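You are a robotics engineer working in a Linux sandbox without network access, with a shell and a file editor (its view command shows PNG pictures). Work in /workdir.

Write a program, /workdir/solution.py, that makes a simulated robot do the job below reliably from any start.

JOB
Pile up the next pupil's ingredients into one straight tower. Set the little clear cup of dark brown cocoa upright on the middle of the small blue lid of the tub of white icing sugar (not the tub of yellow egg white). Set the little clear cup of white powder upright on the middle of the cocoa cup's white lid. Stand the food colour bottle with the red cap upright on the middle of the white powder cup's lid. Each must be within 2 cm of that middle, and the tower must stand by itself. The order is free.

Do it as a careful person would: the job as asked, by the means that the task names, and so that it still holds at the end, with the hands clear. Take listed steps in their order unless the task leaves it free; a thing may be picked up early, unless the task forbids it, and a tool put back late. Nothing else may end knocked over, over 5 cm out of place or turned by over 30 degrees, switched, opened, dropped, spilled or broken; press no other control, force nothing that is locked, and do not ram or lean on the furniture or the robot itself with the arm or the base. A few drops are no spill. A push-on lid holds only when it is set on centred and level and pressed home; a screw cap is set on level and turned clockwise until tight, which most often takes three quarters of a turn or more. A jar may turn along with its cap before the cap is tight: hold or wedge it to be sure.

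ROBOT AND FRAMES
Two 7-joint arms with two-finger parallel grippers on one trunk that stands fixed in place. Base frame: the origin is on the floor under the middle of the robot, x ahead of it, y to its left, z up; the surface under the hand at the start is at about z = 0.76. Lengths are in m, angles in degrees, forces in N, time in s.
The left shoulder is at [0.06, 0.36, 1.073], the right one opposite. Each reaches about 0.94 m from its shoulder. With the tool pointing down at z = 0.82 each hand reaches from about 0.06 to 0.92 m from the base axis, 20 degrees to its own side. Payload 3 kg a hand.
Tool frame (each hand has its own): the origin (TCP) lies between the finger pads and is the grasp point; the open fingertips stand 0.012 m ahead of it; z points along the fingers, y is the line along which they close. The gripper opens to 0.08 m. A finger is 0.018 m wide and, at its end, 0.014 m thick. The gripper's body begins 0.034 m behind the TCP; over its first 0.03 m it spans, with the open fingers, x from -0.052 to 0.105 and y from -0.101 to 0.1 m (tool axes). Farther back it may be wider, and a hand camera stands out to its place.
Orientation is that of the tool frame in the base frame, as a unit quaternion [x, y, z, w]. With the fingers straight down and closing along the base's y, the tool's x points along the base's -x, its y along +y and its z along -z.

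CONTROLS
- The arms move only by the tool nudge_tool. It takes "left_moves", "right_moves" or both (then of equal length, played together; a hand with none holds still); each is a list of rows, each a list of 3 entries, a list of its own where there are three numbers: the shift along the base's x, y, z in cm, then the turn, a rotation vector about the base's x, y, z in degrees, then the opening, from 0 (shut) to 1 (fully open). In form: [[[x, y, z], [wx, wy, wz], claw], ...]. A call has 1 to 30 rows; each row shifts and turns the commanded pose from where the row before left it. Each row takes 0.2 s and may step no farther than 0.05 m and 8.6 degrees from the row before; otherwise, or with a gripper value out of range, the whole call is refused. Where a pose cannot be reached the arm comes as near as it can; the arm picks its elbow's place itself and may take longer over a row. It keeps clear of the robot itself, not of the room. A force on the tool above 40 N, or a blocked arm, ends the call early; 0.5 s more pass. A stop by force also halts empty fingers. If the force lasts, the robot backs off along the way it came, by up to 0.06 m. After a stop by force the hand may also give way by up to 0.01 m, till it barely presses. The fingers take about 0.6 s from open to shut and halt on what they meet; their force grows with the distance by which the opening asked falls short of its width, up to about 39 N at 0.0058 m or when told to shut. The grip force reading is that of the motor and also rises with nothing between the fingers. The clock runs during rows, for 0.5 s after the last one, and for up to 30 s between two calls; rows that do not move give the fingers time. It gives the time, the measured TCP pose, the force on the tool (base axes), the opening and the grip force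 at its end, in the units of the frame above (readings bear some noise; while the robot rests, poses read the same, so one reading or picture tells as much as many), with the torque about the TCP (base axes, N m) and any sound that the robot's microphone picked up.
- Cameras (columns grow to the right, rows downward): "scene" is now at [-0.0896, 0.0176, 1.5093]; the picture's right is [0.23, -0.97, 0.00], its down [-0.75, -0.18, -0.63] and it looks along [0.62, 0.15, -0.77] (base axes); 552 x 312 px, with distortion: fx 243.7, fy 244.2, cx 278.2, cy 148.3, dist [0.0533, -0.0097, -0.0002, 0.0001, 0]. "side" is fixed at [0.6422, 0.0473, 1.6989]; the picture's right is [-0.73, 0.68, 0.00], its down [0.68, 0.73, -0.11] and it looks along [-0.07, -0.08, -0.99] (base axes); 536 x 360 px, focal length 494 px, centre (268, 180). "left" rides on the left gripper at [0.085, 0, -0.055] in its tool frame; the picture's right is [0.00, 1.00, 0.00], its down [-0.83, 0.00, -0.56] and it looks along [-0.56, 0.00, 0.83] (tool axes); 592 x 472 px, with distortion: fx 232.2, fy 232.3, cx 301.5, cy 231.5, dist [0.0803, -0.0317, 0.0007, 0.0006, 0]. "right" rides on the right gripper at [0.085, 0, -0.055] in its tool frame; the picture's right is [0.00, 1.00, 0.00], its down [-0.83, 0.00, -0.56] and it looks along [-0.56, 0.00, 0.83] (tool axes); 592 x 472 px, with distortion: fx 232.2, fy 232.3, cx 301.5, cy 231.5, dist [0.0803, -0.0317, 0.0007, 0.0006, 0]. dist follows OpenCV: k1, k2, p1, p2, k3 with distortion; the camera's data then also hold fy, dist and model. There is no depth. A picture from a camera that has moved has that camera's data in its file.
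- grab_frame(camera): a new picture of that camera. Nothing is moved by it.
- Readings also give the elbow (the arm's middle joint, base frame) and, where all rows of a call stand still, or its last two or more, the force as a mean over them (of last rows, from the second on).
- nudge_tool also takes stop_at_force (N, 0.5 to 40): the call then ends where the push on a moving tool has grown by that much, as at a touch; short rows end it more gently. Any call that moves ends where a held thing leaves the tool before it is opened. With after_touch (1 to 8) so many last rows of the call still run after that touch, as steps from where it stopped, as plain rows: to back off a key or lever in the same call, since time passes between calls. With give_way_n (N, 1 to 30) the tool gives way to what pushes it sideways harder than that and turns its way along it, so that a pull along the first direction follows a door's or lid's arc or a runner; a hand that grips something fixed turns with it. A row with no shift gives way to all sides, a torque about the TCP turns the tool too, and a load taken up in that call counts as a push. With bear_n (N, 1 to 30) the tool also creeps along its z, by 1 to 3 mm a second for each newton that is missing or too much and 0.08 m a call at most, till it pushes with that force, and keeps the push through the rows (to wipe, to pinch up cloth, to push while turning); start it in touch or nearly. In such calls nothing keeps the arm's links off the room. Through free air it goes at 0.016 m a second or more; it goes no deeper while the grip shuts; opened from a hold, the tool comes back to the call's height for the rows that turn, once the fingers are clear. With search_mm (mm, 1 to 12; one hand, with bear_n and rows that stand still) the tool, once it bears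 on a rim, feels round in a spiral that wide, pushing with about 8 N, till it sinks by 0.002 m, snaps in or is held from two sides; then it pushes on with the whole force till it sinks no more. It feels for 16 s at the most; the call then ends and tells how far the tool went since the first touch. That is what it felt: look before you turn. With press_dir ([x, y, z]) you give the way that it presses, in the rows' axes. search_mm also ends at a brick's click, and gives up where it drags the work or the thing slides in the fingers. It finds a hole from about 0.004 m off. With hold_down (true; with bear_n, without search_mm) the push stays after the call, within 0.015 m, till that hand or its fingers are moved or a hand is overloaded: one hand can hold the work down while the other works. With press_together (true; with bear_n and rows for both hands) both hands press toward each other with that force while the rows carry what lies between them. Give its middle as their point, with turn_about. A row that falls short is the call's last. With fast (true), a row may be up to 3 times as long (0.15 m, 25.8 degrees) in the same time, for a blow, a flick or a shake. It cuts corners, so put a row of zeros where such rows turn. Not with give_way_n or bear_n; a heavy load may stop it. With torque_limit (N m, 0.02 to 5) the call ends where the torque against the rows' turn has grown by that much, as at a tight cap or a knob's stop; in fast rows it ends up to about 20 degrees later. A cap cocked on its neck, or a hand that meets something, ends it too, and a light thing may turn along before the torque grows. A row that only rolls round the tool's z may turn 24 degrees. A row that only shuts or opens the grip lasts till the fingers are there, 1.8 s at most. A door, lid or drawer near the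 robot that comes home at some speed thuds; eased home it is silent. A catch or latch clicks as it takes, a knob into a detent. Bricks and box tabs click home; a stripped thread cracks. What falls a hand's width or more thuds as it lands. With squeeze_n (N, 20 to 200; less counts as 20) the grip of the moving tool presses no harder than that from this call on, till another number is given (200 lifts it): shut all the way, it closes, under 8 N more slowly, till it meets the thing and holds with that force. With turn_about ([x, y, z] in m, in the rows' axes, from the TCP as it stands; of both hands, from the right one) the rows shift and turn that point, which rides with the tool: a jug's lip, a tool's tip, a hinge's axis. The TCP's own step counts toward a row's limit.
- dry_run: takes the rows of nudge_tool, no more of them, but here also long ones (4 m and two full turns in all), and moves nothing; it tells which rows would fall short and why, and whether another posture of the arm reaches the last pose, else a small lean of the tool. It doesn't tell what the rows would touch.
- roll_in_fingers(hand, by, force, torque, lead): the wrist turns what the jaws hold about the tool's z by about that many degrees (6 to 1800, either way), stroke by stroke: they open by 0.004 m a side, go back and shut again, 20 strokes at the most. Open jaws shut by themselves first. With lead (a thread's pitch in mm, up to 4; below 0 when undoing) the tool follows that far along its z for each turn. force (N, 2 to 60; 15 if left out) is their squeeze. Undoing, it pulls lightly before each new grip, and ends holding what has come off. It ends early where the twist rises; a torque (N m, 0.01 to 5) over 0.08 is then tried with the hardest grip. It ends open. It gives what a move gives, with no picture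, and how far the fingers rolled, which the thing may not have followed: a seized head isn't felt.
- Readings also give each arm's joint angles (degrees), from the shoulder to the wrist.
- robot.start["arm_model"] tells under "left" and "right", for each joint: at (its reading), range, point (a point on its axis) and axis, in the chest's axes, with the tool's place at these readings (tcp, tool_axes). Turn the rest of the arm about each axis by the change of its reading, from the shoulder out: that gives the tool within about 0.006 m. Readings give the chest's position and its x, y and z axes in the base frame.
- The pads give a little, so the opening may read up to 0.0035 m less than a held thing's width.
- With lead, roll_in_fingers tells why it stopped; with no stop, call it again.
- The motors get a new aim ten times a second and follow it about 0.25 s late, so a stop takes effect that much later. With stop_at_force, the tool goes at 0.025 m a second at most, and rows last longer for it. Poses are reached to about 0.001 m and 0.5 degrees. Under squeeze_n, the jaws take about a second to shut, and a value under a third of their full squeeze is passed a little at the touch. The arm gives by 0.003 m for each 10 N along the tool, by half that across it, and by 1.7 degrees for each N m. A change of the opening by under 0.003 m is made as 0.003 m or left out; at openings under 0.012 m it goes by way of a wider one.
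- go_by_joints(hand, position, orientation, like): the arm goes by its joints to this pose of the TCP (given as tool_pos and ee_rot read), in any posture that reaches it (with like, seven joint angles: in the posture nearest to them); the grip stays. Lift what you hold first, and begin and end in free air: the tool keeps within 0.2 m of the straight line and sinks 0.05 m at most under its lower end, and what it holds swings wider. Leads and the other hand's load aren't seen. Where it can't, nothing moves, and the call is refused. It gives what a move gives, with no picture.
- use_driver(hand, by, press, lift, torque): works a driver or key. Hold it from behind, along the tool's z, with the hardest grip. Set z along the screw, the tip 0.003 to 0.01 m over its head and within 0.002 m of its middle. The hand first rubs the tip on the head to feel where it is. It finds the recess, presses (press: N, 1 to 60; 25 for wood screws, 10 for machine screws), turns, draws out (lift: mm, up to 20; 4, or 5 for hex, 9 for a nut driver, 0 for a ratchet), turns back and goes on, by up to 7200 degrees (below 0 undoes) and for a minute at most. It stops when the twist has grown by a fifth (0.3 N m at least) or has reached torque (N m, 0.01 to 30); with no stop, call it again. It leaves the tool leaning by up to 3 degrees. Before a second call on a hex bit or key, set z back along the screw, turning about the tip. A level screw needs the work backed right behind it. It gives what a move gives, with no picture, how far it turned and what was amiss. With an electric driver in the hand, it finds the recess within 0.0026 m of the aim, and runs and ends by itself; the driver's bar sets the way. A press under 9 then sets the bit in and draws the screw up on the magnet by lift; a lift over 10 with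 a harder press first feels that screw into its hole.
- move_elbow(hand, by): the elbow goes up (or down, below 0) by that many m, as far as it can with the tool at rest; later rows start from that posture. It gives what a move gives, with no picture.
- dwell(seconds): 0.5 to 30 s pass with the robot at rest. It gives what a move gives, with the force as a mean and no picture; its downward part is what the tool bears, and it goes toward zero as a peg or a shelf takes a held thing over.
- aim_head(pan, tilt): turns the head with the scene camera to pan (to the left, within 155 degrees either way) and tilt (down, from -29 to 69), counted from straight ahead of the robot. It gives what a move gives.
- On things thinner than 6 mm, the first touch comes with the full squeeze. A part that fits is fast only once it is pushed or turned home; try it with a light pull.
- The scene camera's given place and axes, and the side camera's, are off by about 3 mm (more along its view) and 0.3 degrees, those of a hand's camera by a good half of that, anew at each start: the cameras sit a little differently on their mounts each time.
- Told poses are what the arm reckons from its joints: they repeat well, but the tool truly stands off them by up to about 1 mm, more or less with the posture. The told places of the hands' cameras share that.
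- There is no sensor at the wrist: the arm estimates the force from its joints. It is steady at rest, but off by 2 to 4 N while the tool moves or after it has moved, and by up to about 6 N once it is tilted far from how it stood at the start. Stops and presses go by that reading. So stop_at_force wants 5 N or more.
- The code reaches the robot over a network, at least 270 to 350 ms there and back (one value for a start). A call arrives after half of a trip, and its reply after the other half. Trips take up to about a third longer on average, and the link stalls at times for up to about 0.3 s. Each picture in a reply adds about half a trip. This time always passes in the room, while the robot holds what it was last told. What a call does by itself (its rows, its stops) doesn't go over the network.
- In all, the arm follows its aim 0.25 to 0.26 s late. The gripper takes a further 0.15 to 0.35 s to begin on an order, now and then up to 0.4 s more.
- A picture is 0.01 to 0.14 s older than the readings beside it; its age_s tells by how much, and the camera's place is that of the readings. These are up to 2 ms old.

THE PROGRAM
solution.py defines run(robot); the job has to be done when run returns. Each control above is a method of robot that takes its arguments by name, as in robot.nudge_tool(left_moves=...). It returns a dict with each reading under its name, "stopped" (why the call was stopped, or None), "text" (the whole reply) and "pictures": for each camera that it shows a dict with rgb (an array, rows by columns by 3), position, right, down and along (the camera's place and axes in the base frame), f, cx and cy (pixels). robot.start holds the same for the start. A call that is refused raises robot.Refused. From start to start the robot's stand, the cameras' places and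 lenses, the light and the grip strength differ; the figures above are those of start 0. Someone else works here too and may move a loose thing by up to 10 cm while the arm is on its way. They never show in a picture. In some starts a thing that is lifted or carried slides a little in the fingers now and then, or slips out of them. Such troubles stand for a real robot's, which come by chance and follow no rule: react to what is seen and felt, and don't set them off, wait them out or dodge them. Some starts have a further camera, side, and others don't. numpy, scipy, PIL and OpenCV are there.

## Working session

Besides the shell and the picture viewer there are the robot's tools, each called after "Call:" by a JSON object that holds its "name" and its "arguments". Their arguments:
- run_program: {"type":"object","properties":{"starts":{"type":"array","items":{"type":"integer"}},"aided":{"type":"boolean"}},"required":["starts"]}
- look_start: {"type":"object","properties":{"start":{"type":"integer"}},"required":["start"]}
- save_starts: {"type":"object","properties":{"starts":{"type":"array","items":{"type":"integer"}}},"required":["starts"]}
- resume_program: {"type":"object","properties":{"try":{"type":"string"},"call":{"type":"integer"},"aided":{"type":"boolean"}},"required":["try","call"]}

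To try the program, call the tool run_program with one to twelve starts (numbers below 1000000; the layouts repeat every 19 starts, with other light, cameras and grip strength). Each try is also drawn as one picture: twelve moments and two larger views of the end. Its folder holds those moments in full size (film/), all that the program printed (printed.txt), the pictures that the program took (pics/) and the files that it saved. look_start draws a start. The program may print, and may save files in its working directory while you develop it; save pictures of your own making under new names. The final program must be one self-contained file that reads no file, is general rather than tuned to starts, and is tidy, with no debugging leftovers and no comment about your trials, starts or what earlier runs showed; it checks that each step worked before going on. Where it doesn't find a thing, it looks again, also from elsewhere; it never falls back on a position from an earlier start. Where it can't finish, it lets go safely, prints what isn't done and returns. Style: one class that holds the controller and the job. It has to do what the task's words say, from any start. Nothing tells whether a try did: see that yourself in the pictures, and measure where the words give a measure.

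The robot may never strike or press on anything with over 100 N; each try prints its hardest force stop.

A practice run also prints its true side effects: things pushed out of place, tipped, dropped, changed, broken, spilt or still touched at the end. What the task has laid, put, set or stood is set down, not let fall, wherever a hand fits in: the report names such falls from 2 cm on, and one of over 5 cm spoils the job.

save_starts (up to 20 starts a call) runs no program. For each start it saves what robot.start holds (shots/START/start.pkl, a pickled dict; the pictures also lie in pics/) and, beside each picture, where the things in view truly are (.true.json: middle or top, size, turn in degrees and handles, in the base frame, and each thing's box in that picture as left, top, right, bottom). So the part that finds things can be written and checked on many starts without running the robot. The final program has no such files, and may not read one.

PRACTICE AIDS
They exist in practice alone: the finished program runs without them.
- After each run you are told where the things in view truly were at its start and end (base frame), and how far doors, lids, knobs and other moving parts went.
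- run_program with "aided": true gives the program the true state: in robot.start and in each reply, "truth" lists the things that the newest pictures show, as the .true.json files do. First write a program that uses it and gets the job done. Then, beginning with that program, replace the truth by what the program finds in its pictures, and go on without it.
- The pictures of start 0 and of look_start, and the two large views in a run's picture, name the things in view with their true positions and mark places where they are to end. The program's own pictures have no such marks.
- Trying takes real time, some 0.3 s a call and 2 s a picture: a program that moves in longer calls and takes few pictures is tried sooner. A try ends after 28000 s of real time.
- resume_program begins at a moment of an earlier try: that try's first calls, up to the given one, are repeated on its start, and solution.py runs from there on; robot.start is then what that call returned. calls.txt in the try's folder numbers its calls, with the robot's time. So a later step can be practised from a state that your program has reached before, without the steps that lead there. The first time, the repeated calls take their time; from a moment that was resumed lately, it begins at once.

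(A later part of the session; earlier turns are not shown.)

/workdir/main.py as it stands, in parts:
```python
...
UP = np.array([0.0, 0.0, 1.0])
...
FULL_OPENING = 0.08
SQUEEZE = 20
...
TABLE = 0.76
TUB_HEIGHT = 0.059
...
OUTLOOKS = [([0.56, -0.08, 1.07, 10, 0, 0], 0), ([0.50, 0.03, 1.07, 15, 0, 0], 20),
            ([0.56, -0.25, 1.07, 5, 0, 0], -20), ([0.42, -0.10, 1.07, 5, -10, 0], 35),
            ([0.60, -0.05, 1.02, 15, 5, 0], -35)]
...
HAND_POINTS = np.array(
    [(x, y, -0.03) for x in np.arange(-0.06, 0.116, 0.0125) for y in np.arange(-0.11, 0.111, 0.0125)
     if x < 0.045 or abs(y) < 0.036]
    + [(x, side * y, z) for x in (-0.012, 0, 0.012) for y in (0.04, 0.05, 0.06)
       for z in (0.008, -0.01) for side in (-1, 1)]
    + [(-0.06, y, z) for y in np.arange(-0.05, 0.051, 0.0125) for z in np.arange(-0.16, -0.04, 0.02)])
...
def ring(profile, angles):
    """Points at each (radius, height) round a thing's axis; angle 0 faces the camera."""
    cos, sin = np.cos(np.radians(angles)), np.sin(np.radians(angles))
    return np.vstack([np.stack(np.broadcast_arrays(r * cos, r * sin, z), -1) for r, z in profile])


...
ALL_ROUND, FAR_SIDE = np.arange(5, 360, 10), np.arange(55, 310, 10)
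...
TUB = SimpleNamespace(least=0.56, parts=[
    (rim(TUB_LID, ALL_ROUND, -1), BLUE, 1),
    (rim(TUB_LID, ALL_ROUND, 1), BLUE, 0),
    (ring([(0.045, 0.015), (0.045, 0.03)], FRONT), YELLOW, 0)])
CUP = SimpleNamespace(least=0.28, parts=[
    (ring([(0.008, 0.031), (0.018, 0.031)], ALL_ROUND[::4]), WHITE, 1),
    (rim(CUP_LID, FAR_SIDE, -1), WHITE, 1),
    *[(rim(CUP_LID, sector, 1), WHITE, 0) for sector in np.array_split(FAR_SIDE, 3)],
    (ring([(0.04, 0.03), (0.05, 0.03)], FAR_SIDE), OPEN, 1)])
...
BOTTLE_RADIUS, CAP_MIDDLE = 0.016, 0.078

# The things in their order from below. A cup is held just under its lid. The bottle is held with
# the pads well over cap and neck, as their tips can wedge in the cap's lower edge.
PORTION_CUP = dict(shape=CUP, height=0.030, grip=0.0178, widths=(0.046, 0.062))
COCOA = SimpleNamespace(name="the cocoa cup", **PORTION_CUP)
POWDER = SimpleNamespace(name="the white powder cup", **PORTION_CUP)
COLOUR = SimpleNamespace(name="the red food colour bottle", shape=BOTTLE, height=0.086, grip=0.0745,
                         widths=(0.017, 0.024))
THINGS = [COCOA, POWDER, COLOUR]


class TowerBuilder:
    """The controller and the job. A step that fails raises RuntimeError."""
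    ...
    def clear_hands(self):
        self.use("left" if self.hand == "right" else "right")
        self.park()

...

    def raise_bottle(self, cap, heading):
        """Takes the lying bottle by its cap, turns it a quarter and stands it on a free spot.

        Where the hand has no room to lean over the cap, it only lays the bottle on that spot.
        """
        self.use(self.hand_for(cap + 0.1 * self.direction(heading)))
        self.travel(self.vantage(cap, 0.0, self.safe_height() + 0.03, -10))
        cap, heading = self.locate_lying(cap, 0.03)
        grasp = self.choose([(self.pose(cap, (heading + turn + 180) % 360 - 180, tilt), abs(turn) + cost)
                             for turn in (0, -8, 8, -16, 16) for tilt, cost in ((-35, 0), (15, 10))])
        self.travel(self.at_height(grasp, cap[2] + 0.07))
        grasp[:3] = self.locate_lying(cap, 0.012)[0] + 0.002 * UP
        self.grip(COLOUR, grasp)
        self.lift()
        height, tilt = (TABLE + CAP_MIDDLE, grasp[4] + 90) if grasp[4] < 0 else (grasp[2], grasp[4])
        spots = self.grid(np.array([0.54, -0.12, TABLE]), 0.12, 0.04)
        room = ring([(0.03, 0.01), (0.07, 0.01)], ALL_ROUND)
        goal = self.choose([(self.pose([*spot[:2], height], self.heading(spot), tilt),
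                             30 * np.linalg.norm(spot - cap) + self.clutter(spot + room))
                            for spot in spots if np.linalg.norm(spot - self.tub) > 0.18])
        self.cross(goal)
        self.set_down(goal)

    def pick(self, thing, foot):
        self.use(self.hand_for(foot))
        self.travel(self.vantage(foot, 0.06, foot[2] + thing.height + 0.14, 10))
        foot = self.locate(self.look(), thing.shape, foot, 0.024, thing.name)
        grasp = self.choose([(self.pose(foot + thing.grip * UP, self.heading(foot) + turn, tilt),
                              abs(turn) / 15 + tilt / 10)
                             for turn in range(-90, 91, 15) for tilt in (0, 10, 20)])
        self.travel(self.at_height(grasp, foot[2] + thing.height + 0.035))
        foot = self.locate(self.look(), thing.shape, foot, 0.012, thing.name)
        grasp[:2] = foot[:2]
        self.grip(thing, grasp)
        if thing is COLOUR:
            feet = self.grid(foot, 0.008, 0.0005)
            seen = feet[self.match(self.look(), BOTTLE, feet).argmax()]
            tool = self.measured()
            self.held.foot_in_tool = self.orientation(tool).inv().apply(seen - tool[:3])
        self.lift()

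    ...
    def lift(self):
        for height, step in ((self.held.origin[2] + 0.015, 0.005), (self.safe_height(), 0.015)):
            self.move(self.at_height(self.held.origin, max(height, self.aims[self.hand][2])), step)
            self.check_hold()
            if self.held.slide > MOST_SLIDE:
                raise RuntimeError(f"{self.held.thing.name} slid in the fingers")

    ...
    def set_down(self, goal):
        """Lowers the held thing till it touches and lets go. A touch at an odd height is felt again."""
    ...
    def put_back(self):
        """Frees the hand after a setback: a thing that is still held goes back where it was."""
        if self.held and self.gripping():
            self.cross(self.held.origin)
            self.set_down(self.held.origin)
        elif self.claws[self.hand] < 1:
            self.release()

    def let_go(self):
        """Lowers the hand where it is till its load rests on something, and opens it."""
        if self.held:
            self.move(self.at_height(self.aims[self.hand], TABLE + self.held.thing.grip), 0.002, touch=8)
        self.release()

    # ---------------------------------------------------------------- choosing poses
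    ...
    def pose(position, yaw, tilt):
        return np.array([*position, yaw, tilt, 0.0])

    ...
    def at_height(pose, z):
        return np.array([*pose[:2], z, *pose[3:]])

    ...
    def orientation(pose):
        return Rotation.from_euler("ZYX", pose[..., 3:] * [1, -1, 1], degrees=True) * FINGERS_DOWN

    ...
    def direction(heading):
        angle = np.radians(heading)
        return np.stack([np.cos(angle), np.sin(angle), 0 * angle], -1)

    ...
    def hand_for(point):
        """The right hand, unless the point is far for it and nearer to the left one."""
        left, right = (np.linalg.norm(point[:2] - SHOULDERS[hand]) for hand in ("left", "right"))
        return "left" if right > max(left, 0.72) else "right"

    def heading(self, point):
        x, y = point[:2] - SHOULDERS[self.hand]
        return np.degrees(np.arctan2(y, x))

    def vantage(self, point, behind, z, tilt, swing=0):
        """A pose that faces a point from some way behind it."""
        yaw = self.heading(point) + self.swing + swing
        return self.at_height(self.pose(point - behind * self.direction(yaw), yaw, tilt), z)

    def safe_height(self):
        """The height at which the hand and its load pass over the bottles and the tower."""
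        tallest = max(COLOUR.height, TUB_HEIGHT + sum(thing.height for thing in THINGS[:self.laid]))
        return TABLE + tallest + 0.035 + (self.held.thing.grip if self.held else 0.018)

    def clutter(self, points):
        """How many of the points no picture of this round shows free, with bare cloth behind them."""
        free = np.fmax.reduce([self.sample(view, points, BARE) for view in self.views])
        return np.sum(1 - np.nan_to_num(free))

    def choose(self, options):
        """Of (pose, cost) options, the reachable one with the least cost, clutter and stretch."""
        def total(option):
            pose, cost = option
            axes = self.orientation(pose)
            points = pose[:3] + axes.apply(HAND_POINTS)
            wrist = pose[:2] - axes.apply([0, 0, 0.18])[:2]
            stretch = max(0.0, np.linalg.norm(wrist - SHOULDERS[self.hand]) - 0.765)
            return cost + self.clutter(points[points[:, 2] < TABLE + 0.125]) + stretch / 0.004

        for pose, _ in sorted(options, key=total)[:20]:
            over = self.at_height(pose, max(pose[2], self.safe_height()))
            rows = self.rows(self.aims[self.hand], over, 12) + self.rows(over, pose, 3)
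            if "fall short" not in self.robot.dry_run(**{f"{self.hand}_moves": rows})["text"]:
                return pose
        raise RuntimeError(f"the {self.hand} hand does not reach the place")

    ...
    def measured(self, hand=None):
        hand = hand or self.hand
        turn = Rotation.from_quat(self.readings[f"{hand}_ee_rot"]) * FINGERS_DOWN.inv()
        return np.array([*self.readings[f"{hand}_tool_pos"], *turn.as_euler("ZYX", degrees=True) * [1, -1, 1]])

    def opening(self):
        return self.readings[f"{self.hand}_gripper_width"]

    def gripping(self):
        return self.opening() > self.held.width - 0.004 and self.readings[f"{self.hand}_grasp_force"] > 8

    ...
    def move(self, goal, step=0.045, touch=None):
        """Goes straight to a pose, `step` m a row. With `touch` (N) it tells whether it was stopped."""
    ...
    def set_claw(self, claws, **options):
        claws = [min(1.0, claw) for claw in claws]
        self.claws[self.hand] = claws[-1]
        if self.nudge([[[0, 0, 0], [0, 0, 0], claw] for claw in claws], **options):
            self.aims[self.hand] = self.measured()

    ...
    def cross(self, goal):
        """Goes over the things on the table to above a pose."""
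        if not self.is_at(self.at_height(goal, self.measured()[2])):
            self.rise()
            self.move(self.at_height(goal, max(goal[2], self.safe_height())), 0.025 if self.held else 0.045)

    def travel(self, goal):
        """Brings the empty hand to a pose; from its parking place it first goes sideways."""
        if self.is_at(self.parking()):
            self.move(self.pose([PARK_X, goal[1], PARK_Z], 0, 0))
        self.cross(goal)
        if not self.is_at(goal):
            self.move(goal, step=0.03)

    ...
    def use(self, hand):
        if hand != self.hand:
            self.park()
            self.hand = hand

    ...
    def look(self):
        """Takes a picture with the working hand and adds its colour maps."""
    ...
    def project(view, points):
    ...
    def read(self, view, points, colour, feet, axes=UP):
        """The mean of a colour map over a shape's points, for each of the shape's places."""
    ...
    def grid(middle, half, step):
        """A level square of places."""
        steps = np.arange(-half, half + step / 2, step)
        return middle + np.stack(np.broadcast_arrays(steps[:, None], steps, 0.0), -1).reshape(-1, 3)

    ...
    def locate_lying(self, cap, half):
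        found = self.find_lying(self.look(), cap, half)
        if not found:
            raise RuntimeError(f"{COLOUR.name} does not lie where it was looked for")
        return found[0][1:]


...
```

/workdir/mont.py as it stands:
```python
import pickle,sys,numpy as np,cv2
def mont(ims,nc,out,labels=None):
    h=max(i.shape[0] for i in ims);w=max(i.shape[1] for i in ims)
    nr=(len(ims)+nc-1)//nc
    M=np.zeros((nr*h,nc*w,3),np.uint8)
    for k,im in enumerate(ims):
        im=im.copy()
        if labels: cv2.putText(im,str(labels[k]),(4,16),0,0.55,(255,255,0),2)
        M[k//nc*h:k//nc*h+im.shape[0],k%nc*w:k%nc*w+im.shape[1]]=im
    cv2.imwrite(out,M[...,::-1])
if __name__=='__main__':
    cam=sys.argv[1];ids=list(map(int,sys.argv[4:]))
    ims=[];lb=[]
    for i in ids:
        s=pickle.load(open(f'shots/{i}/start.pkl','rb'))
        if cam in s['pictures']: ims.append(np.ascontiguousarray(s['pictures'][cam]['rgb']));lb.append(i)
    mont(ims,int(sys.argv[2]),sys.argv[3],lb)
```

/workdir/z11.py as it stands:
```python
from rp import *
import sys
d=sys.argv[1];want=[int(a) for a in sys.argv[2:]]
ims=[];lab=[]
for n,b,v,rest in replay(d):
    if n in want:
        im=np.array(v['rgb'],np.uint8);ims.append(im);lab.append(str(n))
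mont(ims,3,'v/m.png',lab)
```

```bash
cd /workdir && awk '/look .* pic 11 /,/look .* pic 13 /' runs/018_start201/dev.log | cut -c1-200; python z11.py runs/018_start201 11 12 14; for d in runs/006* runs/016* runs/018*; do python - $d <<'E'
import sys,re,numpy as np
L=open(sys.argv[1]+'/dev.log').read().split('\n');out=[];g=None
for l in L:
    m=re.search(r'choose \S+ \[(.*)\]',l)
    if m: g=np.array(m[1].split(),float)
    m=re.search(r"nudge \S+ \w+ n=1 \{'squeeze_n': 20\} -> \[(.*?)\] w (\S+)",l)
    if m: z=float(m[1].split()[2]);w=float(m[2])
    m=re.search(r'find \S+ TUB near .* 0.03: \S+ \[(.*)\]',l)
    if m: tub=np.array(m[1].split(),float)
    m=re.search(r'find \S+ CUP near .* 0.0(36|44): \S+ \[(.*)\]',l)
    if m and g is not None and w>0.04:
        d=np.array(m[2].split(),float)[:2]-g[:2];a=np.radians(g[3])
        out.append(f'tilt {g[4]:.0f} z {z-.76:.4f} w {w} dy {1e3*d@[-np.sin(a),np.cos(a)]:.1f} dx {1e3*d@[np.cos(a),np.sin(a)]:.1f}');g=None
print(sys.argv[1][5:],' | '.join(out[:3]))
E
done
```

```text
[109.9] look (0.07s) pic 11 right at [ 0.7703 -0.051   0.827  23.9128 19.8692 -0.0896]
[109.9] find (0.01s) CUP near [ 0.7703 -0.0503  0.76  ] 0.012: 0.90 [ 0.7706 -0.05    0.76  ]
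[111.5] nudge (0.00s) right n=1 {} -> [ 0.7703 -0.051   0.8259 23.9128 19.8692 -0.0896] w 0.0798 g 0.1 F [-0.2, -0.3, -1.0] 
[114.3] nudge (0.00s) right n=8 {'stop_at_force': 8} -> [ 0.7704 -0.0503  0.7789 23.9128 19.8692 -0.0896] w 0.0798 g 0.1 F [-1.8, -0.4, -0.2] 
[116.5] nudge (0.00s) right n=1 {'squeeze_n': 20} -> [ 0.7704 -0.0503  0.779  23.9128 19.8692 -0.0896] w 0.0489 g 20.3 F [-1.4, -0.6, -0.1] 
[118.2] nudge (0.00s) right n=4 {} -> [ 0.7701 -0.0504  0.7934 23.9128 19.8692 -0.0896] w 0.0489 g 20.5 F [-1.3, -0.9, -1.3] 
[118.2] check_hold (0.00s) slide 0.0000 w 0.0489 F 20.5
[120.6] nudge (0.00s) right n=8 {} -> [ 0.7706 -0.0506  0.9024 23.9128 19.8692 -0.0896] w 0.0489 g 19.7 F [0.1, 0.3, -1.7] 
[120.6] check_hold (0.00s) slide 0.0000 w 0.0489 F 19.7
[120.6] choose (0.00s) [ 0.571   0.0481  0.8668 38.7925 20.      0.    ]
[123.8] nudge (0.00s) right n=9 {} -> [ 0.5704  0.0473  0.9028 38.8105 19.8518 -0.1556] w 0.0489 g 20.3 F [0.1, 0.3, -1.5] 
[123.8] look (0.08s) pic 12 right at [ 0.5704  0.0473  0.9028 38.8105 19.8518 -0.1556]
[123.8] check_hold (0.00s) slide 0.0000 w 0.0489 F 20.3
[123.8] find (0.04s) TUB near [0.5697 0.0497 0.76  ] 0.12: 0.70 [0.57   0.0494 0.76  ]
[125.5] nudge (0.00s) right n=1 {} -> [ 0.5705  0.0482  0.9028 38.8302 19.8142 -0.2688] w 0.0489 g 19.8 F [-0.3, -0.1, -0.9] 
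[127.7] nudge (0.00s) right n=7 {'stop_at_force': 8} -> [ 0.5702  0.0484  0.8757 38.8302 19.8142 -0.2688] w 0.0489 g 20.4 F [-0.3, 0.3, -0.9] 
[131.1] nudge (0.00s) right n=19 {'stop_at_force': 5} -> [ 0.5704  0.0477  0.8678 38.823  19.7078 -0.2289] w 0.0486 g 19.9 F [-0.9, 0.3, 1.4] stopped in row 12 (right hand): the force on the t
[134.1] nudge (0.00s) right n=5 {} -> [ 0.5701  0.0479  0.8676 38.7308 20.0016  0.2974] w 0.0648 g 0.1 F [-0.1, -0.6, -0.2] 
[135.1] nudge (0.00s) right n=1 {} -> [ 0.5699  0.0477  0.8704 38.7308 20.0016  0.2974] w 0.0648 g 0.1 F [-0.4, 0.4, -0.7] 
[136.4] nudge (0.00s) right n=1 {} -> [ 0.57    0.0477  0.8704 38.7308 20.0016  0.2974] w 0.0798 g 0.0 F [0.0, 0.5, -1.3] 
[138.2] nudge (0.00s) right n=5 {} -> [ 0.57    0.0473  0.9313 38.7308 20.0016  0.2974] w 0.0798 g 0.0 F [0.2, 0.4, -1.9] 
[140.8] nudge (0.00s) right n=5 {} -> [ 0.5595 -0.0787  1.0687 10.2115  0.2691  0.4362] w 0.0798 g 0.0 F [0.3, 0.1, -0.7] 
[140.8] look (0.08s) pic 13 right at [ 0.5595 -0.0787  1.0687 10.2115  0.2691  0.4362]
006_start200 tilt 20 z 0.0176 w 0.0493 dy 6.8 dx -0.0 | tilt 20 z 0.0184 w 0.0497 dy 6.1 dx 2.3
006_start201 tilt 0 z 0.0177 w 0.0492 dy 0.8 dx 1.5 | tilt 10 z 0.0186 w 0.0498 dy 0.1 dx 0.2
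006_start202 tilt 0 z 0.0171 w 0.0492 dy 0.7 dx -0.8 | tilt 0 z 0.0176 w 0.0492 dy 1.6 dx 1.2
006_start203 tilt 0 z 0.0179 w 0.0492 dy 0.9 dx 0.0 | tilt 0 z 0.0187 w 0.0498 dy 0.4 dx 1.7 | tilt 0 z 0.0187 w 0.0498 dy 5.3 dx -0.6
016_start204 tilt 10 z 0.0179 w 0.0493 dy 2.9 dx 0.3 | tilt 20 z 0.0189 w 0.0484 dy -0.7 dx -3.7
016_start205 tilt 0 z 0.0176 w 0.0493 dy -0.4 dx -1.3 | tilt 10 z 0.0183 w 0.0496 dy 0.2 dx 1.8
016_start206 tilt 0 z 0.0182 w 0.0494 dy -0.4 dx -4.8 | tilt 10 z 0.0186 w 0.0498 dy -1.5 dx -0.3
016_start207 tilt 0 z 0.0184 w 0.0493 dy 0.2 dx 0.5 | tilt 10 z 0.0181 w 0.0493 dy 0.4 dx -5.7
016_start208 tilt 0 z 0.0184 w 0.0494 dy -0.8 dx 1.4 | tilt 10 z 0.0175 w 0.049 dy 2.2 dx 2.2
016_start209 tilt 0 z 0.0171 w 0.0493 dy -1.6 dx 0.7 | tilt 0 z 0.0186 w 0.0493 dy 0.3 dx 1.7
016_start210 tilt 0 z 0.0186 w 0.0497 dy 1.9 dx 1.5 | tilt 0 z 0.0179 w 0.0497 dy -0.9 dx 2.0
016_start211 tilt 20 z 0.0176 w 0.0488 dy 1.6 dx 1.0 | tilt 20 z 0.0185 w 0.0587 dy 0.3 dx 1.7
018_start200 tilt 20 z 0.0178 w 0.0497 dy 4.2 dx -0.9 | tilt 20 z 0.0187 w 0.0493 dy 1.1 dx -0.8 | tilt -35 z 0.0187 w 0.0493 dy -85.8 dx 80.5
018_start201 tilt 0 z 0.0175 w 0.0486 dy 0.5 dx 2.4 | tilt 20 z 0.0190 w 0.0489 dy -16.6 dx 0.6 | tilt 0 z 0.1057 w 0.0489 dy 0.7 dx -0.2
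018_start202 tilt 0 z 0.0169 w 0.0492 dy 0.1 dx 0.5 | tilt 20 z 0.0190 w 0.0492 dy 0.9 dx -3.7 | tilt -35 z 0.0190 w 0.0492 dy 122.9 dx 75.3
018_start203 tilt 20 z 0.0177 w 0.0498 dy 1.3 dx -0.6 | tilt 20 z 0.0186 w 0.0582 dy -0.3 dx 3.7 | tilt -35 z 0.0186 w 0.0582 dy -119.9 dx 29.9
018_start205 tilt 0 z 0.0183 w 0.049 dy -1.8 dx -0.3 | tilt 20 z 0.0176 w 0.0496 dy 2.8 dx 1.0 | tilt -35 z 0.0176 w 0.0496 dy -116.8 dx -23.9
018_start207 tilt 0 z 0.0182 w 0.0483 dy -2.9 dx 2.9 | tilt 20 z 0.0180 w 0.0496 dy 169.3 dx -146.1 | tilt 20 z 0.0180 w 0.0486 dy -0.8 dx -1.2
```

View /workdir/v/m.png

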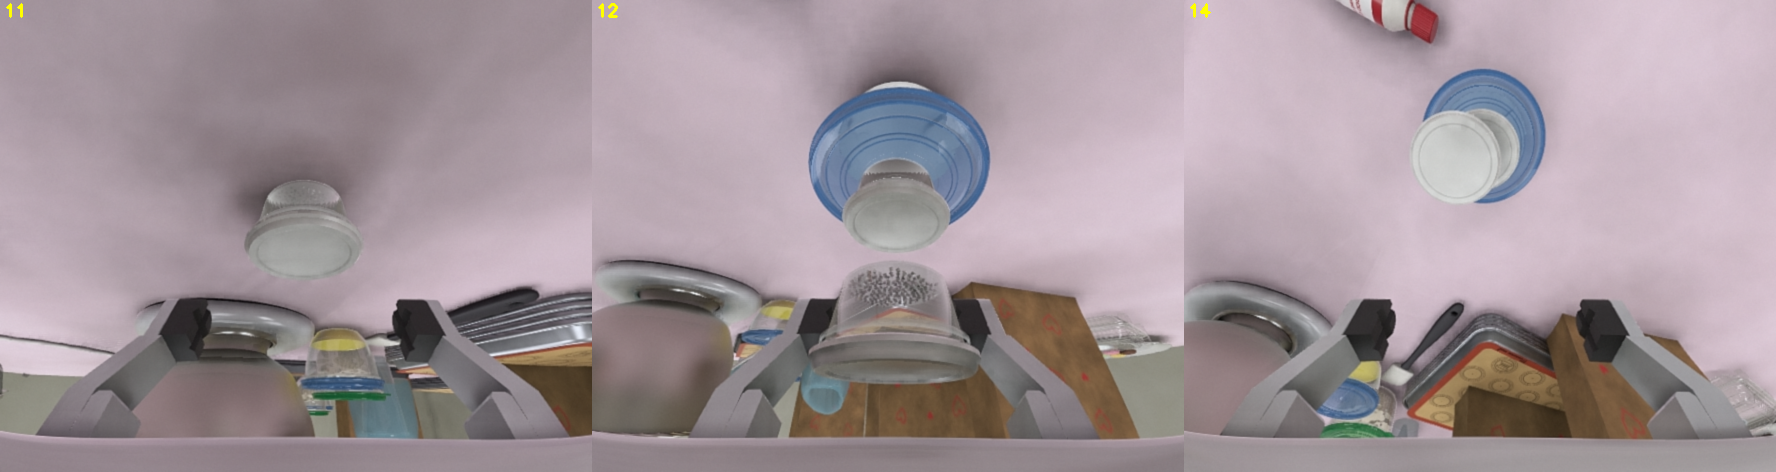

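```bash
cd /workdir && cat > exp8.py <<'E'


def run(robot):
    b = TowerBuilder(robot)
    rng = np.random.default_rng()
    def truth(name="cream of tartar portion cup"):
        T = b.readings["truth"]
        T = T.get("things", T) if isinstance(T, dict) else T
        t = [x for x in T if x["name"] == name][0]
        return np.array(t["centre"]), t["tilt"]
    out = open("trials.txt", "w")
    def go(*a, **k):
        try: return b.move(*a, **k)
        except RuntimeError: pass
    b.clear_hands(); b.use("right")
    b.travel(np.array(OUTLOOKS[0][0], float)); b.look()
    c0, _ = truth(); home = c0 + [-0.04, -0.01, 0]
    yaw = b.heading(c0)
    ydir = np.array([-np.sin(np.radians(yaw)), np.cos(np.radians(yaw)), 0])
    b.travel(b.pose([*c0[:2], .83], yaw, 15)); b.look()
    conds = [(t, g) for t, gs in CONDS for g in gs]
    for k in range(len(conds)):
        tilt, grip = conds[k]
        c0, t0 = truth()
        if t0 > 20: break
        g = b.pose([*(c0[:2] + rng.uniform(-.002, .002, 2)), TABLE + grip], yaw, tilt)
        go(b.at_height(g, TABLE + .05))
        go(g, step=0.006)
        b.set_claw([0.0], squeeze_n=SQUEEZE)
        z0, w0 = b.measured()[2] - TABLE, b.opening()
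        g[:2] = home[:2]
        go(b.at_height(g, g[2] + 0.02), step=0.005)
        c1, t1 = truth(); rel = b.measured()[2] - c1[2] + 0.014
        go(b.at_height(g, g[2] + 0.006), step=0.005)
        go(b.at_height(g, g[2] - 0.01), step=0.001, touch=5)
        c2, t2 = truth(); z2 = b.measured()[2] - TABLE
        claw = b.opening() / FULL_OPENING
        b.set_claw([claw + ease for ease in (0.02, 0.02, 0.06, 0.12, 0.2)])
        c3, t3 = truth()
        go(b.at_height(b.aims["right"], b.measured()[2] + 0.003))
        b.set_claw([1.0])
        c4, t4 = truth()
        print(f"tilt {tilt} grip {grip} z0 {z0:.4f} w {w0:.4f} rel {rel:.4f} t1 {t1} z2 {z2:.4f} t2 {t2} dy {1e3*(c3-c2)@ydir:.1f} t3 {t3} dy {1e3*(c4-c2)@ydir:.1f} t4 {t4}", file=out, flush=True)
E
(cat main.py; echo "CONDS=[(20,[.0155,.017,.0185,.020,.023,.027]),(10,[.0145,.016,.0175,.019,.0205,.023,.027]),(0,[.014,.016,.018,.0195,.021,.023,.027])]"; cat exp8.py) > solution.py
```

```text
(no output)
```

Call:
{"name": "run_program", "arguments": {"starts": [202,203,206,210], "aided": true}}

```text
start 202: the program ran to its end; ended at 86 s after 46 calls; force stops 0; side effects: tartar cup tipped; picture: runs/019_start202/film.png
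truly, at the start (base frame, m): cocoa portion cup middle [0.75, 0.05, 0.774], turned -90.0 degrees; small blue lid middle [0.57, 0.0, 0.818], turned -90.0 degrees; cream of tartar portion cup middle [0.77, -0.1, 0.774], turned -90.0 degrees; white lid middle [0.75, 0.05, 0.789], turned -90.0 degrees; red food colour bottle middle [0.6, -0.17, 0.801], turned -90.0 degrees; white lid middle [0.77, -0.1, 0.789], turned -90.0 degrees; clamshell lid middle [0.684, 0.375, 1.026], turned to 180.0 degrees (shut 0.0, open 180.0); paper gift bag middle [0.69, 0.381, 0.894]; piping template sheet middle [0.707, 0.384, 0.897], its own corners [[0.672, 0.467, 0.76], [0.739, 0.3, 0.76], [0.731, 0.297, 1.036], [0.663, 0.464, 1.036]], 15% lying open; dial middle [0.67, -0.32, 0.808], turned to 0.0 degrees (shut 0.0, open 355.0); lid middle [0.6, -0.17, 0.838], turned -90.0 degrees; kitchen timer middle [0.67, -0.32, 0.777], turned -100.0 degrees; lid middle [0.79, -0.355, 0.838], turned -82.0 degrees; paper gift bag middle [0.901, 0.341, 0.937]; piping template sheet middle [0.918, 0.343, 0.938], its own corners [[0.896, 0.43, 0.801], [0.939, 0.255, 0.801], [0.93, 0.253, 1.076], [0.886, 0.428, 1.076]], 15% lying open; green food colour bottle middle [0.79, -0.355, 0.801], turned -82.0 degrees
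truly, at the end (base frame, m): cocoa portion cup middle [0.75, 0.05, 0.774], turned -90.0 degrees; small blue lid middle [0.57, 0.0, 0.818], turned -90.0 degrees; cream of tartar portion cup middle [0.728, -0.1, 0.784], turned -102.0 degrees; white lid middle [0.75, 0.05, 0.789], turned -90.0 degrees; red food colour bottle middle [0.6, -0.17, 0.801], turned -90.0 degrees; white lid middle [0.732, -0.113, 0.789], turned -102.0 degrees; lid middle [0.6, -0.17, 0.838], turned -90.0 degrees; icing sugar tub middle [0.57, 0.0, 0.788], turned -90.0 degrees; kitchen timer middle [0.67, -0.32, 0.777], turned -100.0 degrees; dial middle [0.67, -0.32, 0.808], turned to 0.0 degrees (shut 0.0, open 355.0); blue food colour bottle middle [0.85, -0.3, 0.801], turned -74.0 degrees; lid middle [0.85, -0.3, 0.838], turned -74.0 degrees; green food colour bottle middle [0.79, -0.355, 0.801], turned -82.0 degrees; lid middle [0.79, -0.355, 0.838], turned -82.0 degrees; yellow food colour bottle middle [0.85, -0.355, 0.801], turned -66.0 degrees; lid middle [0.85, -0.355, 0.838], turned -66.0 degrees
truly, parts that move: clamshell lid turns from 0 (shut) to 180 (open) degrees: 180 at the start, 180 to 180 on the way, 180 at the end; dial turns from 0 (shut) to 355 (open) degrees: 0 at the start, 0 to 0 on the way, 0 at the end; kitchen scale tare button slides from 0 (shut) to 2 (open) mm: -0 at the start, -0 to -0 on the way, -0 at the end; white mixer whisk turns from 0 (shut) to 360 (open) degrees: 0 at the start, 0 to 0 on the way, 0 at the end; white mixer planetary hub turns from 0 (shut) to 360 (open) degrees: -0 at the start, -0 to -0 on the way, -0 at the end

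start 203: the program ran to its end; ended at 348 s after 181 calls; force stops 0; side effects: tartar cup tipped; picture: runs/019_start203/film.png
truly, at the start (base frame, m): cocoa portion cup middle [0.7, 0.1, 0.774], turned -90.0 degrees; small blue lid middle [0.52, 0.05, 0.818], turned -90.0 degrees; cream of tartar portion cup middle [0.72, -0.05, 0.774], turned -90.0 degrees; white lid middle [0.7, 0.1, 0.789], turned -90.0 degrees; red food colour bottle middle [0.55, -0.12, 0.801], turned -90.0 degrees; white lid middle [0.72, -0.05, 0.789], turned -90.0 degrees; dial middle [0.62, -0.27, 0.808], turned to 0.0 degrees (shut 0.0, open 355.0); lid middle [0.55, -0.12, 0.838], turned -90.0 degrees; lid middle [0.74, -0.305, 0.838], turned -82.0 degrees; kitchen timer middle [0.62, -0.27, 0.777], turned -100.0 degrees; lid middle [0.8, -0.25, 0.838], turned -74.0 degrees; green food colour bottle middle [0.74, -0.305, 0.801], turned -82.0 degrees; lid middle [0.8, -0.305, 0.838], turned -66.0 degrees; clamshell lid middle [0.633, 0.425, 1.026], turned to 180.0 degrees (shut 0.0, open 180.0); blue food colour bottle middle [0.8, -0.25, 0.801], turned -74.0 degrees; yellow food colour bottle middle [0.8, -0.305, 0.801], turned -66.0 degrees
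truly, at the end (base frame, m): cocoa portion cup middle [0.7, 0.1, 0.774], turned -90.0 degrees; small blue lid middle [0.52, 0.05, 0.818], turned -90.0 degrees; cream of tartar portion cup middle [0.679, -0.058, 0.784], turned -129.0 degrees; white lid middle [0.7, 0.1, 0.789], turned -90.0 degrees; red food colour bottle middle [0.549, -0.12, 0.801], turned -90.0 degrees; white lid middle [0.685, -0.071, 0.789], turned -129.0 degrees; lid middle [0.549, -0.12, 0.838], turned -90.0 degrees; icing sugar tub middle [0.52, 0.05, 0.788], turned -90.0 degrees; kitchen timer middle [0.62, -0.27, 0.777], turned -100.0 degrees; dial middle [0.62, -0.27, 0.808], turned to 0.0 degrees (shut 0.0, open 355.0); blue food colour bottle middle [0.8, -0.25, 0.801], turned -74.0 degrees; lid middle [0.8, -0.25, 0.838], turned -74.0 degrees; clamshell lid middle [0.633, 0.425, 1.026], turned to 180.0 degrees (shut 0.0, open 180.0); green food colour bottle middle [0.74, -0.305, 0.801], turned -82.0 degrees; lid middle [0.74, -0.305, 0.838], turned -82.0 degrees; yellow food colour bottle middle [0.8, -0.305, 0.801], turned -66.0 degrees
truly, parts that move: dial turns from 0 (shut) to 355 (open) degrees: 0 at the start, 0 to 0 on the way, 0 at the end; clamshell lid turns from 0 (shut) to 180 (open) degrees: 180 at the start, 180 to 180 on the way, 180 at the end; kitchen scale tare button slides from 0 (shut) to 2 (open) mm: -0 at the start, -0 to -0 on the way, -0 at the end; white mixer whisk turns from 0 (shut) to 360 (open) degrees: 0 at the start, 0 to 0 on the way, 0 at the end; white mixer planetary hub turns from 0 (shut) to 360 (open) degrees: -0 at the start, -0 to -0 on the way, -0 at the end

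start 206: the program ran to its end; ended at 91 s after 46 calls; force stops 0; side effects: tartar cup tipped; picture: runs/019_start206/film.png
truly, at the start (base frame, m): cocoa portion cup middle [0.75, 0.1, 0.774], turned -90.0 degrees; small blue lid middle [0.57, 0.05, 0.818], turned -90.0 degrees; cream of tartar portion cup middle [0.77, -0.05, 0.774], turned -90.0 degrees; white lid middle [0.75, 0.1, 0.789], turned -90.0 degrees; red food colour bottle middle [0.6, -0.12, 0.801], turned -90.0 degrees; white lid middle [0.77, -0.05, 0.789], turned -90.0 degrees; lid middle [0.6, -0.12, 0.838], turned -90.0 degrees; clamshell lid middle [0.684, 0.425, 1.026], turned to 180.0 degrees (shut 0.0, open 180.0); paper gift bag middle [0.69, 0.431, 0.894]; piping template sheet middle [0.707, 0.434, 0.897], its own corners [[0.672, 0.517, 0.76], [0.739, 0.35, 0.76], [0.731, 0.347, 1.036], [0.663, 0.514, 1.036]], 15% lying open; dial middle [0.67, -0.27, 0.808], turned to 0.0 degrees (shut 0.0, open 355.0); kitchen timer middle [0.67, -0.27, 0.777], turned -100.0 degrees; icing sugar tub middle [0.57, 0.05, 0.788], turned -90.0 degrees; paper gift bag middle [0.901, 0.391, 0.937]; lid middle [0.79, -0.305, 0.838], turned -82.0 degrees; green food colour bottle middle [0.79, -0.305, 0.801], turned -82.0 degrees
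truly, at the end (base frame, m): cocoa portion cup middle [0.75, 0.1, 0.774], turned -90.0 degrees; small blue lid middle [0.57, 0.05, 0.818], turned -90.0 degrees; cream of tartar portion cup middle [0.731, -0.057, 0.784], turned -103.0 degrees; white lid middle [0.75, 0.1, 0.789], turned -90.0 degrees; red food colour bottle middle [0.6, -0.12, 0.801], turned -90.0 degrees; white lid middle [0.735, -0.07, 0.789], turned -103.0 degrees; lid middle [0.6, -0.12, 0.838], turned -90.0 degrees; icing sugar tub middle [0.57, 0.05, 0.788], turned -90.0 degrees; kitchen timer middle [0.67, -0.27, 0.777], turned -100.0 degrees; dial middle [0.67, -0.27, 0.808], turned to 0.0 degrees (shut 0.0, open 355.0); blue food colour bottle middle [0.85, -0.25, 0.801], turned -74.0 degrees; lid middle [0.85, -0.25, 0.838], turned -74.0 degrees; green food colour bottle middle [0.79, -0.305, 0.801], turned -82.0 degrees; yellow food colour bottle middle [0.85, -0.305, 0.801], turned -66.0 degrees; white mixer bowl middle [1.01, -0.042, 0.866], turned -83.0 degrees; clamshell lid middle [0.684, 0.425, 1.026], turned to 180.0 degrees (shut 0.0, open 180.0)
truly, parts that move: clamshell lid turns from 0 (shut) to 180 (open) degrees: 180 at the start, 180 to 180 on the way, 180 at the end; dial turns from 0 (shut) to 355 (open) degrees: 0 at the start, 0 to 0 on the way, 0 at the end; kitchen scale tare button slides from 0 (shut) to 2 (open) mm: -0 at the start, -0 to -0 on the way, -0 at the end; white mixer whisk turns from 0 (shut) to 360 (open) degrees: 0 at the start, 0 to 0 on the way, 0 at the end; white mixer planetary hub turns from 0 (shut) to 360 (open) degrees: -0 at the start, -0 to -0 on the way, -0 at the end

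start 210: the program ran to its end; ended at 357 s after 190 calls; force stops 0; side effects: none; picture: runs/019_start210/film.png
truly, at the start (base frame, m): cocoa portion cup middle [0.7, 0.1, 0.774], turned -90.0 degrees; small blue lid middle [0.52, 0.05, 0.818], turned -90.0 degrees; cream of tartar portion cup middle [0.72, -0.05, 0.774], turned -90.0 degrees; white lid middle [0.7, 0.1, 0.789], turned -90.0 degrees; red food colour bottle middle [0.55, -0.12, 0.801], turned -90.0 degrees; white lid middle [0.72, -0.05, 0.789], turned -90.0 degrees; clamshell lid middle [0.634, 0.425, 1.026], turned to 180.0 degrees (shut 0.0, open 180.0); lid middle [0.55, -0.12, 0.838], turned -90.0 degrees; paper gift bag middle [0.64, 0.431, 0.894]; piping template sheet middle [0.657, 0.434, 0.897], its own corners [[0.622, 0.517, 0.76], [0.689, 0.35, 0.76], [0.681, 0.347, 1.036], [0.613, 0.514, 1.036]], 15% lying open; dial middle [0.62, -0.27, 0.808], turned to 0.0 degrees (shut 0.0, open 355.0); kitchen timer middle [0.62, -0.27, 0.777], turned -100.0 degrees; lid middle [0.74, -0.305, 0.838], turned -82.0 degrees; lid middle [0.8, -0.25, 0.838], turned -74.0 degrees; green food colour bottle middle [0.74, -0.305, 0.801], turned -82.0 degrees; lid middle [0.8, -0.305, 0.838], turned -66.0 degrees
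truly, at the end (base frame, m): cocoa portion cup middle [0.7, 0.1, 0.774], turned -90.0 degrees; small blue lid middle [0.52, 0.05, 0.818], turned -90.0 degrees; cream of tartar portion cup middle [0.681, -0.06, 0.774], turned -89.0 degrees; white lid middle [0.7, 0.1, 0.789], turned -90.0 degrees; red food colour bottle middle [0.549, -0.12, 0.801], turned -90.0 degrees; white lid middle [0.681, -0.06, 0.79], turned -76.0 degrees; lid middle [0.549, -0.12, 0.838], turned -90.0 degrees; icing sugar tub middle [0.52, 0.05, 0.788], turned -90.0 degrees; kitchen timer middle [0.62, -0.27, 0.777], turned -100.0 degrees; dial middle [0.62, -0.27, 0.808], turned to 0.0 degrees (shut 0.0, open 355.0); blue food colour bottle middle [0.8, -0.25, 0.801], turned -74.0 degrees; lid middle [0.8, -0.25, 0.838], turned -74.0 degrees; green food colour bottle middle [0.74, -0.305, 0.801], turned -82.0 degrees; clamshell lid middle [0.634, 0.425, 1.026], turned to 180.0 degrees (shut 0.0, open 180.0); lid middle [0.74, -0.305, 0.838], turned -82.0 degrees; yellow food colour bottle middle [0.8, -0.305, 0.801], turned -66.0 degrees
truly, parts that move: clamshell lid turns from 0 (shut) to 180 (open) degrees: 180 at the start, 180 to 180 on the way, 180 at the end; dial turns from 0 (shut) to 355 (open) degrees: 0 at the start, 0 to 0 on the way, 0 at the end; kitchen scale tare button slides from 0 (shut) to 2 (open) mm: -0 at the start, -0 to -0 on the way, -0 at the end; white mixer whisk turns from 0 (shut) to 360 (open) degrees: 0 at the start, 0 to 0 on the way, 0 at the end; white mixer planetary hub turns from 0 (shut) to 360 (open) degrees: -0 at the start, -0 to -0 on the way, -0 at the end
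```

```bash
cd /workdir && cat runs/019*/trials.txt | sort -k2,2n -k6,6n | sed 's/grip \S* //'
```

```text
tilt 0 z0 0.0141 w 0.0476 rel 0.0134 t1 0 z2 0.0139 t2 0 dy 0.0 t3 0 dy 0.0 t4 0
tilt 0 z0 0.0145 w 0.0483 rel 0.0138 t1 0 z2 0.0142 t2 0 dy 0.0 t3 0 dy 0.0 t4 0
tilt 0 z0 0.0156 w 0.0489 rel 0.0160 t1 0 z2 0.0156 t2 0 dy 0.0 t3 0 dy 0.0 t4 0
tilt 0 z0 0.0158 w 0.0480 rel 0.0150 t1 0 z2 0.0155 t2 0 dy 0.0 t3 0 dy 0.0 t4 0
tilt 0 z0 0.0182 w 0.0497 rel 0.0179 t1 0 z2 0.0180 t2 0 dy 0.0 t3 0 dy 0.0 t4 0
tilt 0 z0 0.0184 w 0.0488 rel 0.0187 t1 0 z2 0.0183 t2 0 dy 0.0 t3 0 dy 0.0 t4 0
tilt 0 z0 0.0195 w 0.0490 rel 0.0193 t1 0 z2 0.0194 t2 0 dy 0.0 t3 0 dy 0.0 t4 0
tilt 0 z0 0.0195 w 0.0500 rel 0.0190 t1 0 z2 0.0192 t2 0 dy 0.0 t3 0 dy 0.0 t4 0
tilt 0 z0 0.0209 w 0.0496 rel 0.0204 t1 1 z2 0.0206 t2 1 dy -4.0 t3 0 dy -12.1 t4 2
tilt 0 z0 0.0212 w 0.0505 rel 0.0205 t1 0 z2 0.0211 t2 0 dy 0.0 t3 0 dy 0.0 t4 0
tilt 0 z0 0.0230 w 0.0589 rel 0.0230 t1 0 z2 0.0231 t2 0 dy 0.4 t3 0 dy 0.4 t4 0
tilt 0 z0 0.0254 w 0.0306 rel 0.0105 t1 89 z2 0.0254 t2 89 dy 1.3 t3 71 dy 1.3 t4 71
tilt 0 z0 0.0263 w 0.0589 rel 0.0264 t1 0 z2 0.0262 t2 0 dy -0.5 t3 0 dy -0.5 t4 0
tilt 10 z0 0.0148 w 0.0486 rel 0.0143 t1 0 z2 0.0146 t2 0 dy 0.0 t3 0 dy 0.0 t4 0
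tilt 10 z0 0.0149 w 0.0480 rel 0.0144 t1 0 z2 0.0148 t2 0 dy 0.0 t3 0 dy 0.0 t4 0
tilt 10 z0 0.0153 w 0.0486 rel 0.0157 t1 0 z2 0.0154 t2 0 dy 0.0 t3 0 dy 0.0 t4 0
tilt 10 z0 0.0155 w 0.0482 rel 0.0155 t1 0 z2 0.0155 t2 0 dy -0.1 t3 0 dy -0.1 t4 0
tilt 10 z0 0.0173 w 0.0494 rel 0.0170 t1 0 z2 0.0175 t2 0 dy -0.5 t3 0 dy -0.5 t4 0
tilt 10 z0 0.0176 w 0.0488 rel 0.0171 t1 0 z2 0.0176 t2 0 dy 0.0 t3 0 dy 0.0 t4 0
tilt 10 z0 0.0185 w 0.0497 rel 0.0181 t1 0 z2 0.0186 t2 0 dy 0.0 t3 0 dy 0.0 t4 0
tilt 10 z0 0.0191 w 0.0490 rel 0.0185 t1 0 z2 0.0188 t2 0 dy 0.0 t3 0 dy 0.0 t4 0
tilt 10 z0 0.0204 w 0.0502 rel 0.0203 t1 0 z2 0.0204 t2 0 dy 0.0 t3 0 dy 0.0 t4 0
tilt 10 z0 0.0205 w 0.0588 rel 0.0200 t1 0 z2 0.0206 t2 0 dy 0.0 t3 0 dy 0.0 t4 0
tilt 10 z0 0.0227 w 0.0589 rel 0.0430 t1 0 z2 0.0227 t2 0 dy 0.0 t3 0 dy 0.0 t4 0
tilt 10 z0 0.0231 w 0.0592 rel 0.0227 t1 0 z2 0.0229 t2 0 dy 0.4 t3 0 dy 0.4 t4 0
tilt 10 z0 0.0267 w 0.0589 rel 0.0265 t1 0 z2 0.0266 t2 0 dy 0.0 t3 0 dy 0.0 t4 0
tilt 10 z0 0.0270 w 0.0590 rel 0.0264 t1 0 z2 0.0267 t2 0 dy 0.0 t3 0 dy 0.0 t4 0
tilt 20 z0 0.0154 w 0.0489 rel 0.0154 t1 0 z2 0.0155 t2 0 dy 0.0 t3 0 dy 0.0 t4 0
tilt 20 z0 0.0155 w 0.0490 rel 0.0160 t1 0 z2 0.0157 t2 0 dy 0.0 t3 0 dy 0.0 t4 0
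tilt 20 z0 0.0156 w 0.0488 rel 0.0153 t1 0 z2 0.0157 t2 0 dy 0.0 t3 0 dy 0.0 t4 0
tilt 20 z0 0.0156 w 0.0488 rel 0.0156 t1 0 z2 0.0157 t2 0 dy 0.0 t3 0 dy 0.0 t4 0
tilt 20 z0 0.0164 w 0.0488 rel 0.0163 t1 0 z2 0.0165 t2 0 dy 0.0 t3 0 dy 0.0 t4 0
tilt 20 z0 0.0168 w 0.0491 rel 0.0166 t1 0 z2 0.0166 t2 0 dy 0.0 t3 0 dy 0.0 t4 0
tilt 20 z0 0.0168 w 0.0492 rel 0.0169 t1 0 z2 0.0166 t2 0 dy -0.4 t3 0 dy -0.4 t4 0
tilt 20 z0 0.0169 w 0.0498 rel 0.0170 t1 0 z2 0.0172 t2 0 dy 0.9 t3 0 dy 0.9 t4 0
tilt 20 z0 0.0183 w 0.0490 rel 0.0170 t1 2 z2 0.0179 t2 1 dy -6.2 t3 1 dy -13.3 t4 4
tilt 20 z0 0.0187 w 0.0490 rel 0.0177 t1 2 z2 0.0183 t2 1 dy -7.1 t3 0 dy -14.3 t4 4
tilt 20 z0 0.0187 w 0.0496 rel 0.0177 t1 3 z2 0.0177 t2 1 dy -6.1 t3 1 dy -12.7 t4 5
tilt 20 z0 0.0191 w 0.0497 rel 0.0180 t1 2 z2 0.0187 t2 1 dy 0.0 t3 0 dy 0.0 t4 0
tilt 20 z0 0.0202 w 0.0500 rel 0.0190 t1 3 z2 0.0202 t2 3 dy -1.3 t3 0 dy -1.3 t4 0
tilt 20 z0 0.0202 w 0.0586 rel 0.0195 t1 0 z2 0.0202 t2 0 dy 0.0 t3 0 dy 0.0 t4 0
tilt 20 z0 0.0226 w 0.0588 rel 0.0221 t1 0 z2 0.0226 t2 0 dy 0.0 t3 0 dy 0.0 t4 0
tilt 20 z0 0.0232 w 0.0597 rel 0.0428 t1 0 z2 0.0241 t2 0 dy 3.6 t3 0 dy 3.6 t4 0
tilt 20 z0 0.0235 w 0.0355 rel 0.0080 t1 91 z2 0.0242 t2 91 dy 1.9 t3 88 dy 8.2 t4 71
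tilt 20 z0 0.0236 w 0.0308 rel 0.0087 t1 88 z2 0.0243 t2 88 dy 1.3 t3 71 dy 1.3 t4 71
tilt 20 z0 0.0260 w 0.0591 rel 0.0467 t1 0 z2 0.0267 t2 1 dy 0.0 t3 0 dy 0.0 t4 0
tilt 20 z0 0.0265 w 0.0588 rel 0.0264 t1 0 z2 0.0263 t2 0 dy 0.0 t3 0 dy 0.0 t4 0
```

```bash
cd /workdir && python - <<'E'
s=open('main.py').read()
def rep(a,b):
    global s
    assert s.count(a)==1,a
    s=s.replace(a,b)
rep('''# The things in their order from below. A cup is held just under its lid. The bottle is held with
# the pads well over cap and neck, as their tips can wedge in the cap's lower edge.
PORTION_CUP = dict(shape=CUP, height=0.030, grip=0.0178, widths=(0.046, 0.062))''',
'''# The things in their order from below. The pads must not catch in the lower edge of a lid or cap:
# they hold a cup by its wall, under the lid, and the bottle well over cap and neck.
PORTION_CUP = dict(shape=CUP, height=0.030, grip=0.0164, widths=(0.045, 0.054))''')
rep('''THINGS = [COCOA, POWDER, COLOUR]
''','''THINGS = [COCOA, POWDER, COLOUR]
FALLEN = SimpleNamespace(name="the fallen bottle", grip=CAP_MIDDLE, widths=(0.017, 0.035))
''')
rep('''                              abs(turn) / 15 + tilt / 10)
                             for turn in range(-90, 91, 15) for tilt in (0, 10, 20)])''',
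'''                              abs(turn) / 15 + (tilt / 7) ** 2)
                             for turn in range(-90, 91, 15) for tilt in (0, 7, 14, 21)])''')
old=s[s.index('    def raise_bottle('):s.index('    def pick(')]
new='''    def raise_bottle(self, cap, heading):
        """Takes the lying bottle by its cap, turns it a quarter and stands it on a free spot.

        Where the hand can't lean over the cap, it takes the body and only lays it on that spot.
        """
        self.use(self.hand_for(cap + 0.1 * self.direction(heading)))
        self.travel(self.vantage(cap, 0.0, self.safe_height() + 0.03, -10))
        cap, heading = self.locate_lying(cap, 0.03)
        ahead, axis = self.heading(cap), self.direction(heading)
        along, against = ((heading - ahead + flip + 180) % 360 - 180 for flip in (0, 180))
        options = [(self.pose(cap, ahead + along, -35), 0)]
        options += [(self.pose(cap - back * axis, ahead + turn, tilt), 20 + abs(turn) / 30 + abs(tilt) / 15)
                    for back in (0.035, 0.05, 0.065) for turn in (along, against) for tilt in (-15, 0, 15)]
        grasp = self.choose([(pose, cost) for pose, cost in options
                             if abs(pose[3] - ahead) < 125 and self.clears_tower(pose)])
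        self.travel(self.at_height(grasp, cap[2] + 0.07))
        grasp[:3] += self.locate_lying(cap, 0.012)[0] - cap + 0.002 * UP
        self.grip(FALLEN, grasp)
        self.lift()
        height, tilt = (TABLE + CAP_MIDDLE, 55) if grasp[4] == -35 else (grasp[2], grasp[4])
        turn = 0 if axis @ self.direction(grasp[3]) > 0 else np.copysign(80, against)
        room = ring([(0.03, 0.01), (0.07, 0.01)], ALL_ROUND)
        goal = self.choose([(self.pose([*spot[:2], height], self.heading(spot) + turn, tilt),
                             30 * np.linalg.norm(spot - cap) + self.clutter(spot + room))
                            for spot in self.grid(np.array([0.56, -0.16, TABLE]), 0.12, 0.04)
                            if np.linalg.norm(spot - self.tub) > 0.21])
        self.cross(goal)
        self.set_down(goal)

'''
rep(old,new)
rep('''    def choose(self, options):''','''    def clears_tower(self, pose):
        x, y, z = (pose[:3] + self.orientation(pose).apply(HAND_POINTS) - self.tub).T
        return np.all(np.hypot(x, y) > np.where(z < TUB_HEIGHT, 0.052, 0.03))

    def choose(self, options):''')
rep('''        if self.held and self.gripping():
            self.cross(self.held.origin)''','''        if self.held:
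            self.set_claw([0.0])  # A grip that has gone slack may still have the thing.
        if self.held and self.gripping():
            self.cross(self.held.origin)''')
rep('''        return self.opening() > self.held.width - 0.004 and self.readings[f"{self.hand}_grasp_force"] > 8''',
'''        return abs(self.opening() - self.held.width) < 0.004 and self.readings[f"{self.hand}_grasp_force"] > 8''')
rep('''raise RuntimeError(f"the {self.hand} hand does not reach the place")''','''raise RuntimeError(f"the {self.hand} hand has no way to the place")''')
open('main.py','w').write(s)
E
python - <<'E'
# table's near edge from the scene pictures
import pickle,numpy as np,cv2,sys
sys.path.insert(0,'/workdir')
from main import *
from mont import mont
ims=[]
for k in (0,1,2,3):
    p=pickle.load(open(f'/workdir/shots/{k}/start.pkl','rb'))['pictures']['scene']
    im=cv2.resize(np.array(p['rgb'],np.uint8),None,fx=1.5,fy=1.5)
    for x in (0.3,0.35,0.4):
        pts=np.array([[x,y,.76] for y in np.arange(-.4,.2,.02)]);u,v=TowerBuilder.project(p,pts)
        for a,b in zip(u,v): cv2.circle(im,(int(a*1.5),int(b*1.5)),1,(255,0,0),-1)
    ims.append(im)
mont(ims,2,'/workdir/v/m.png',list('0123'))
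E
```

```text
(no output)
```

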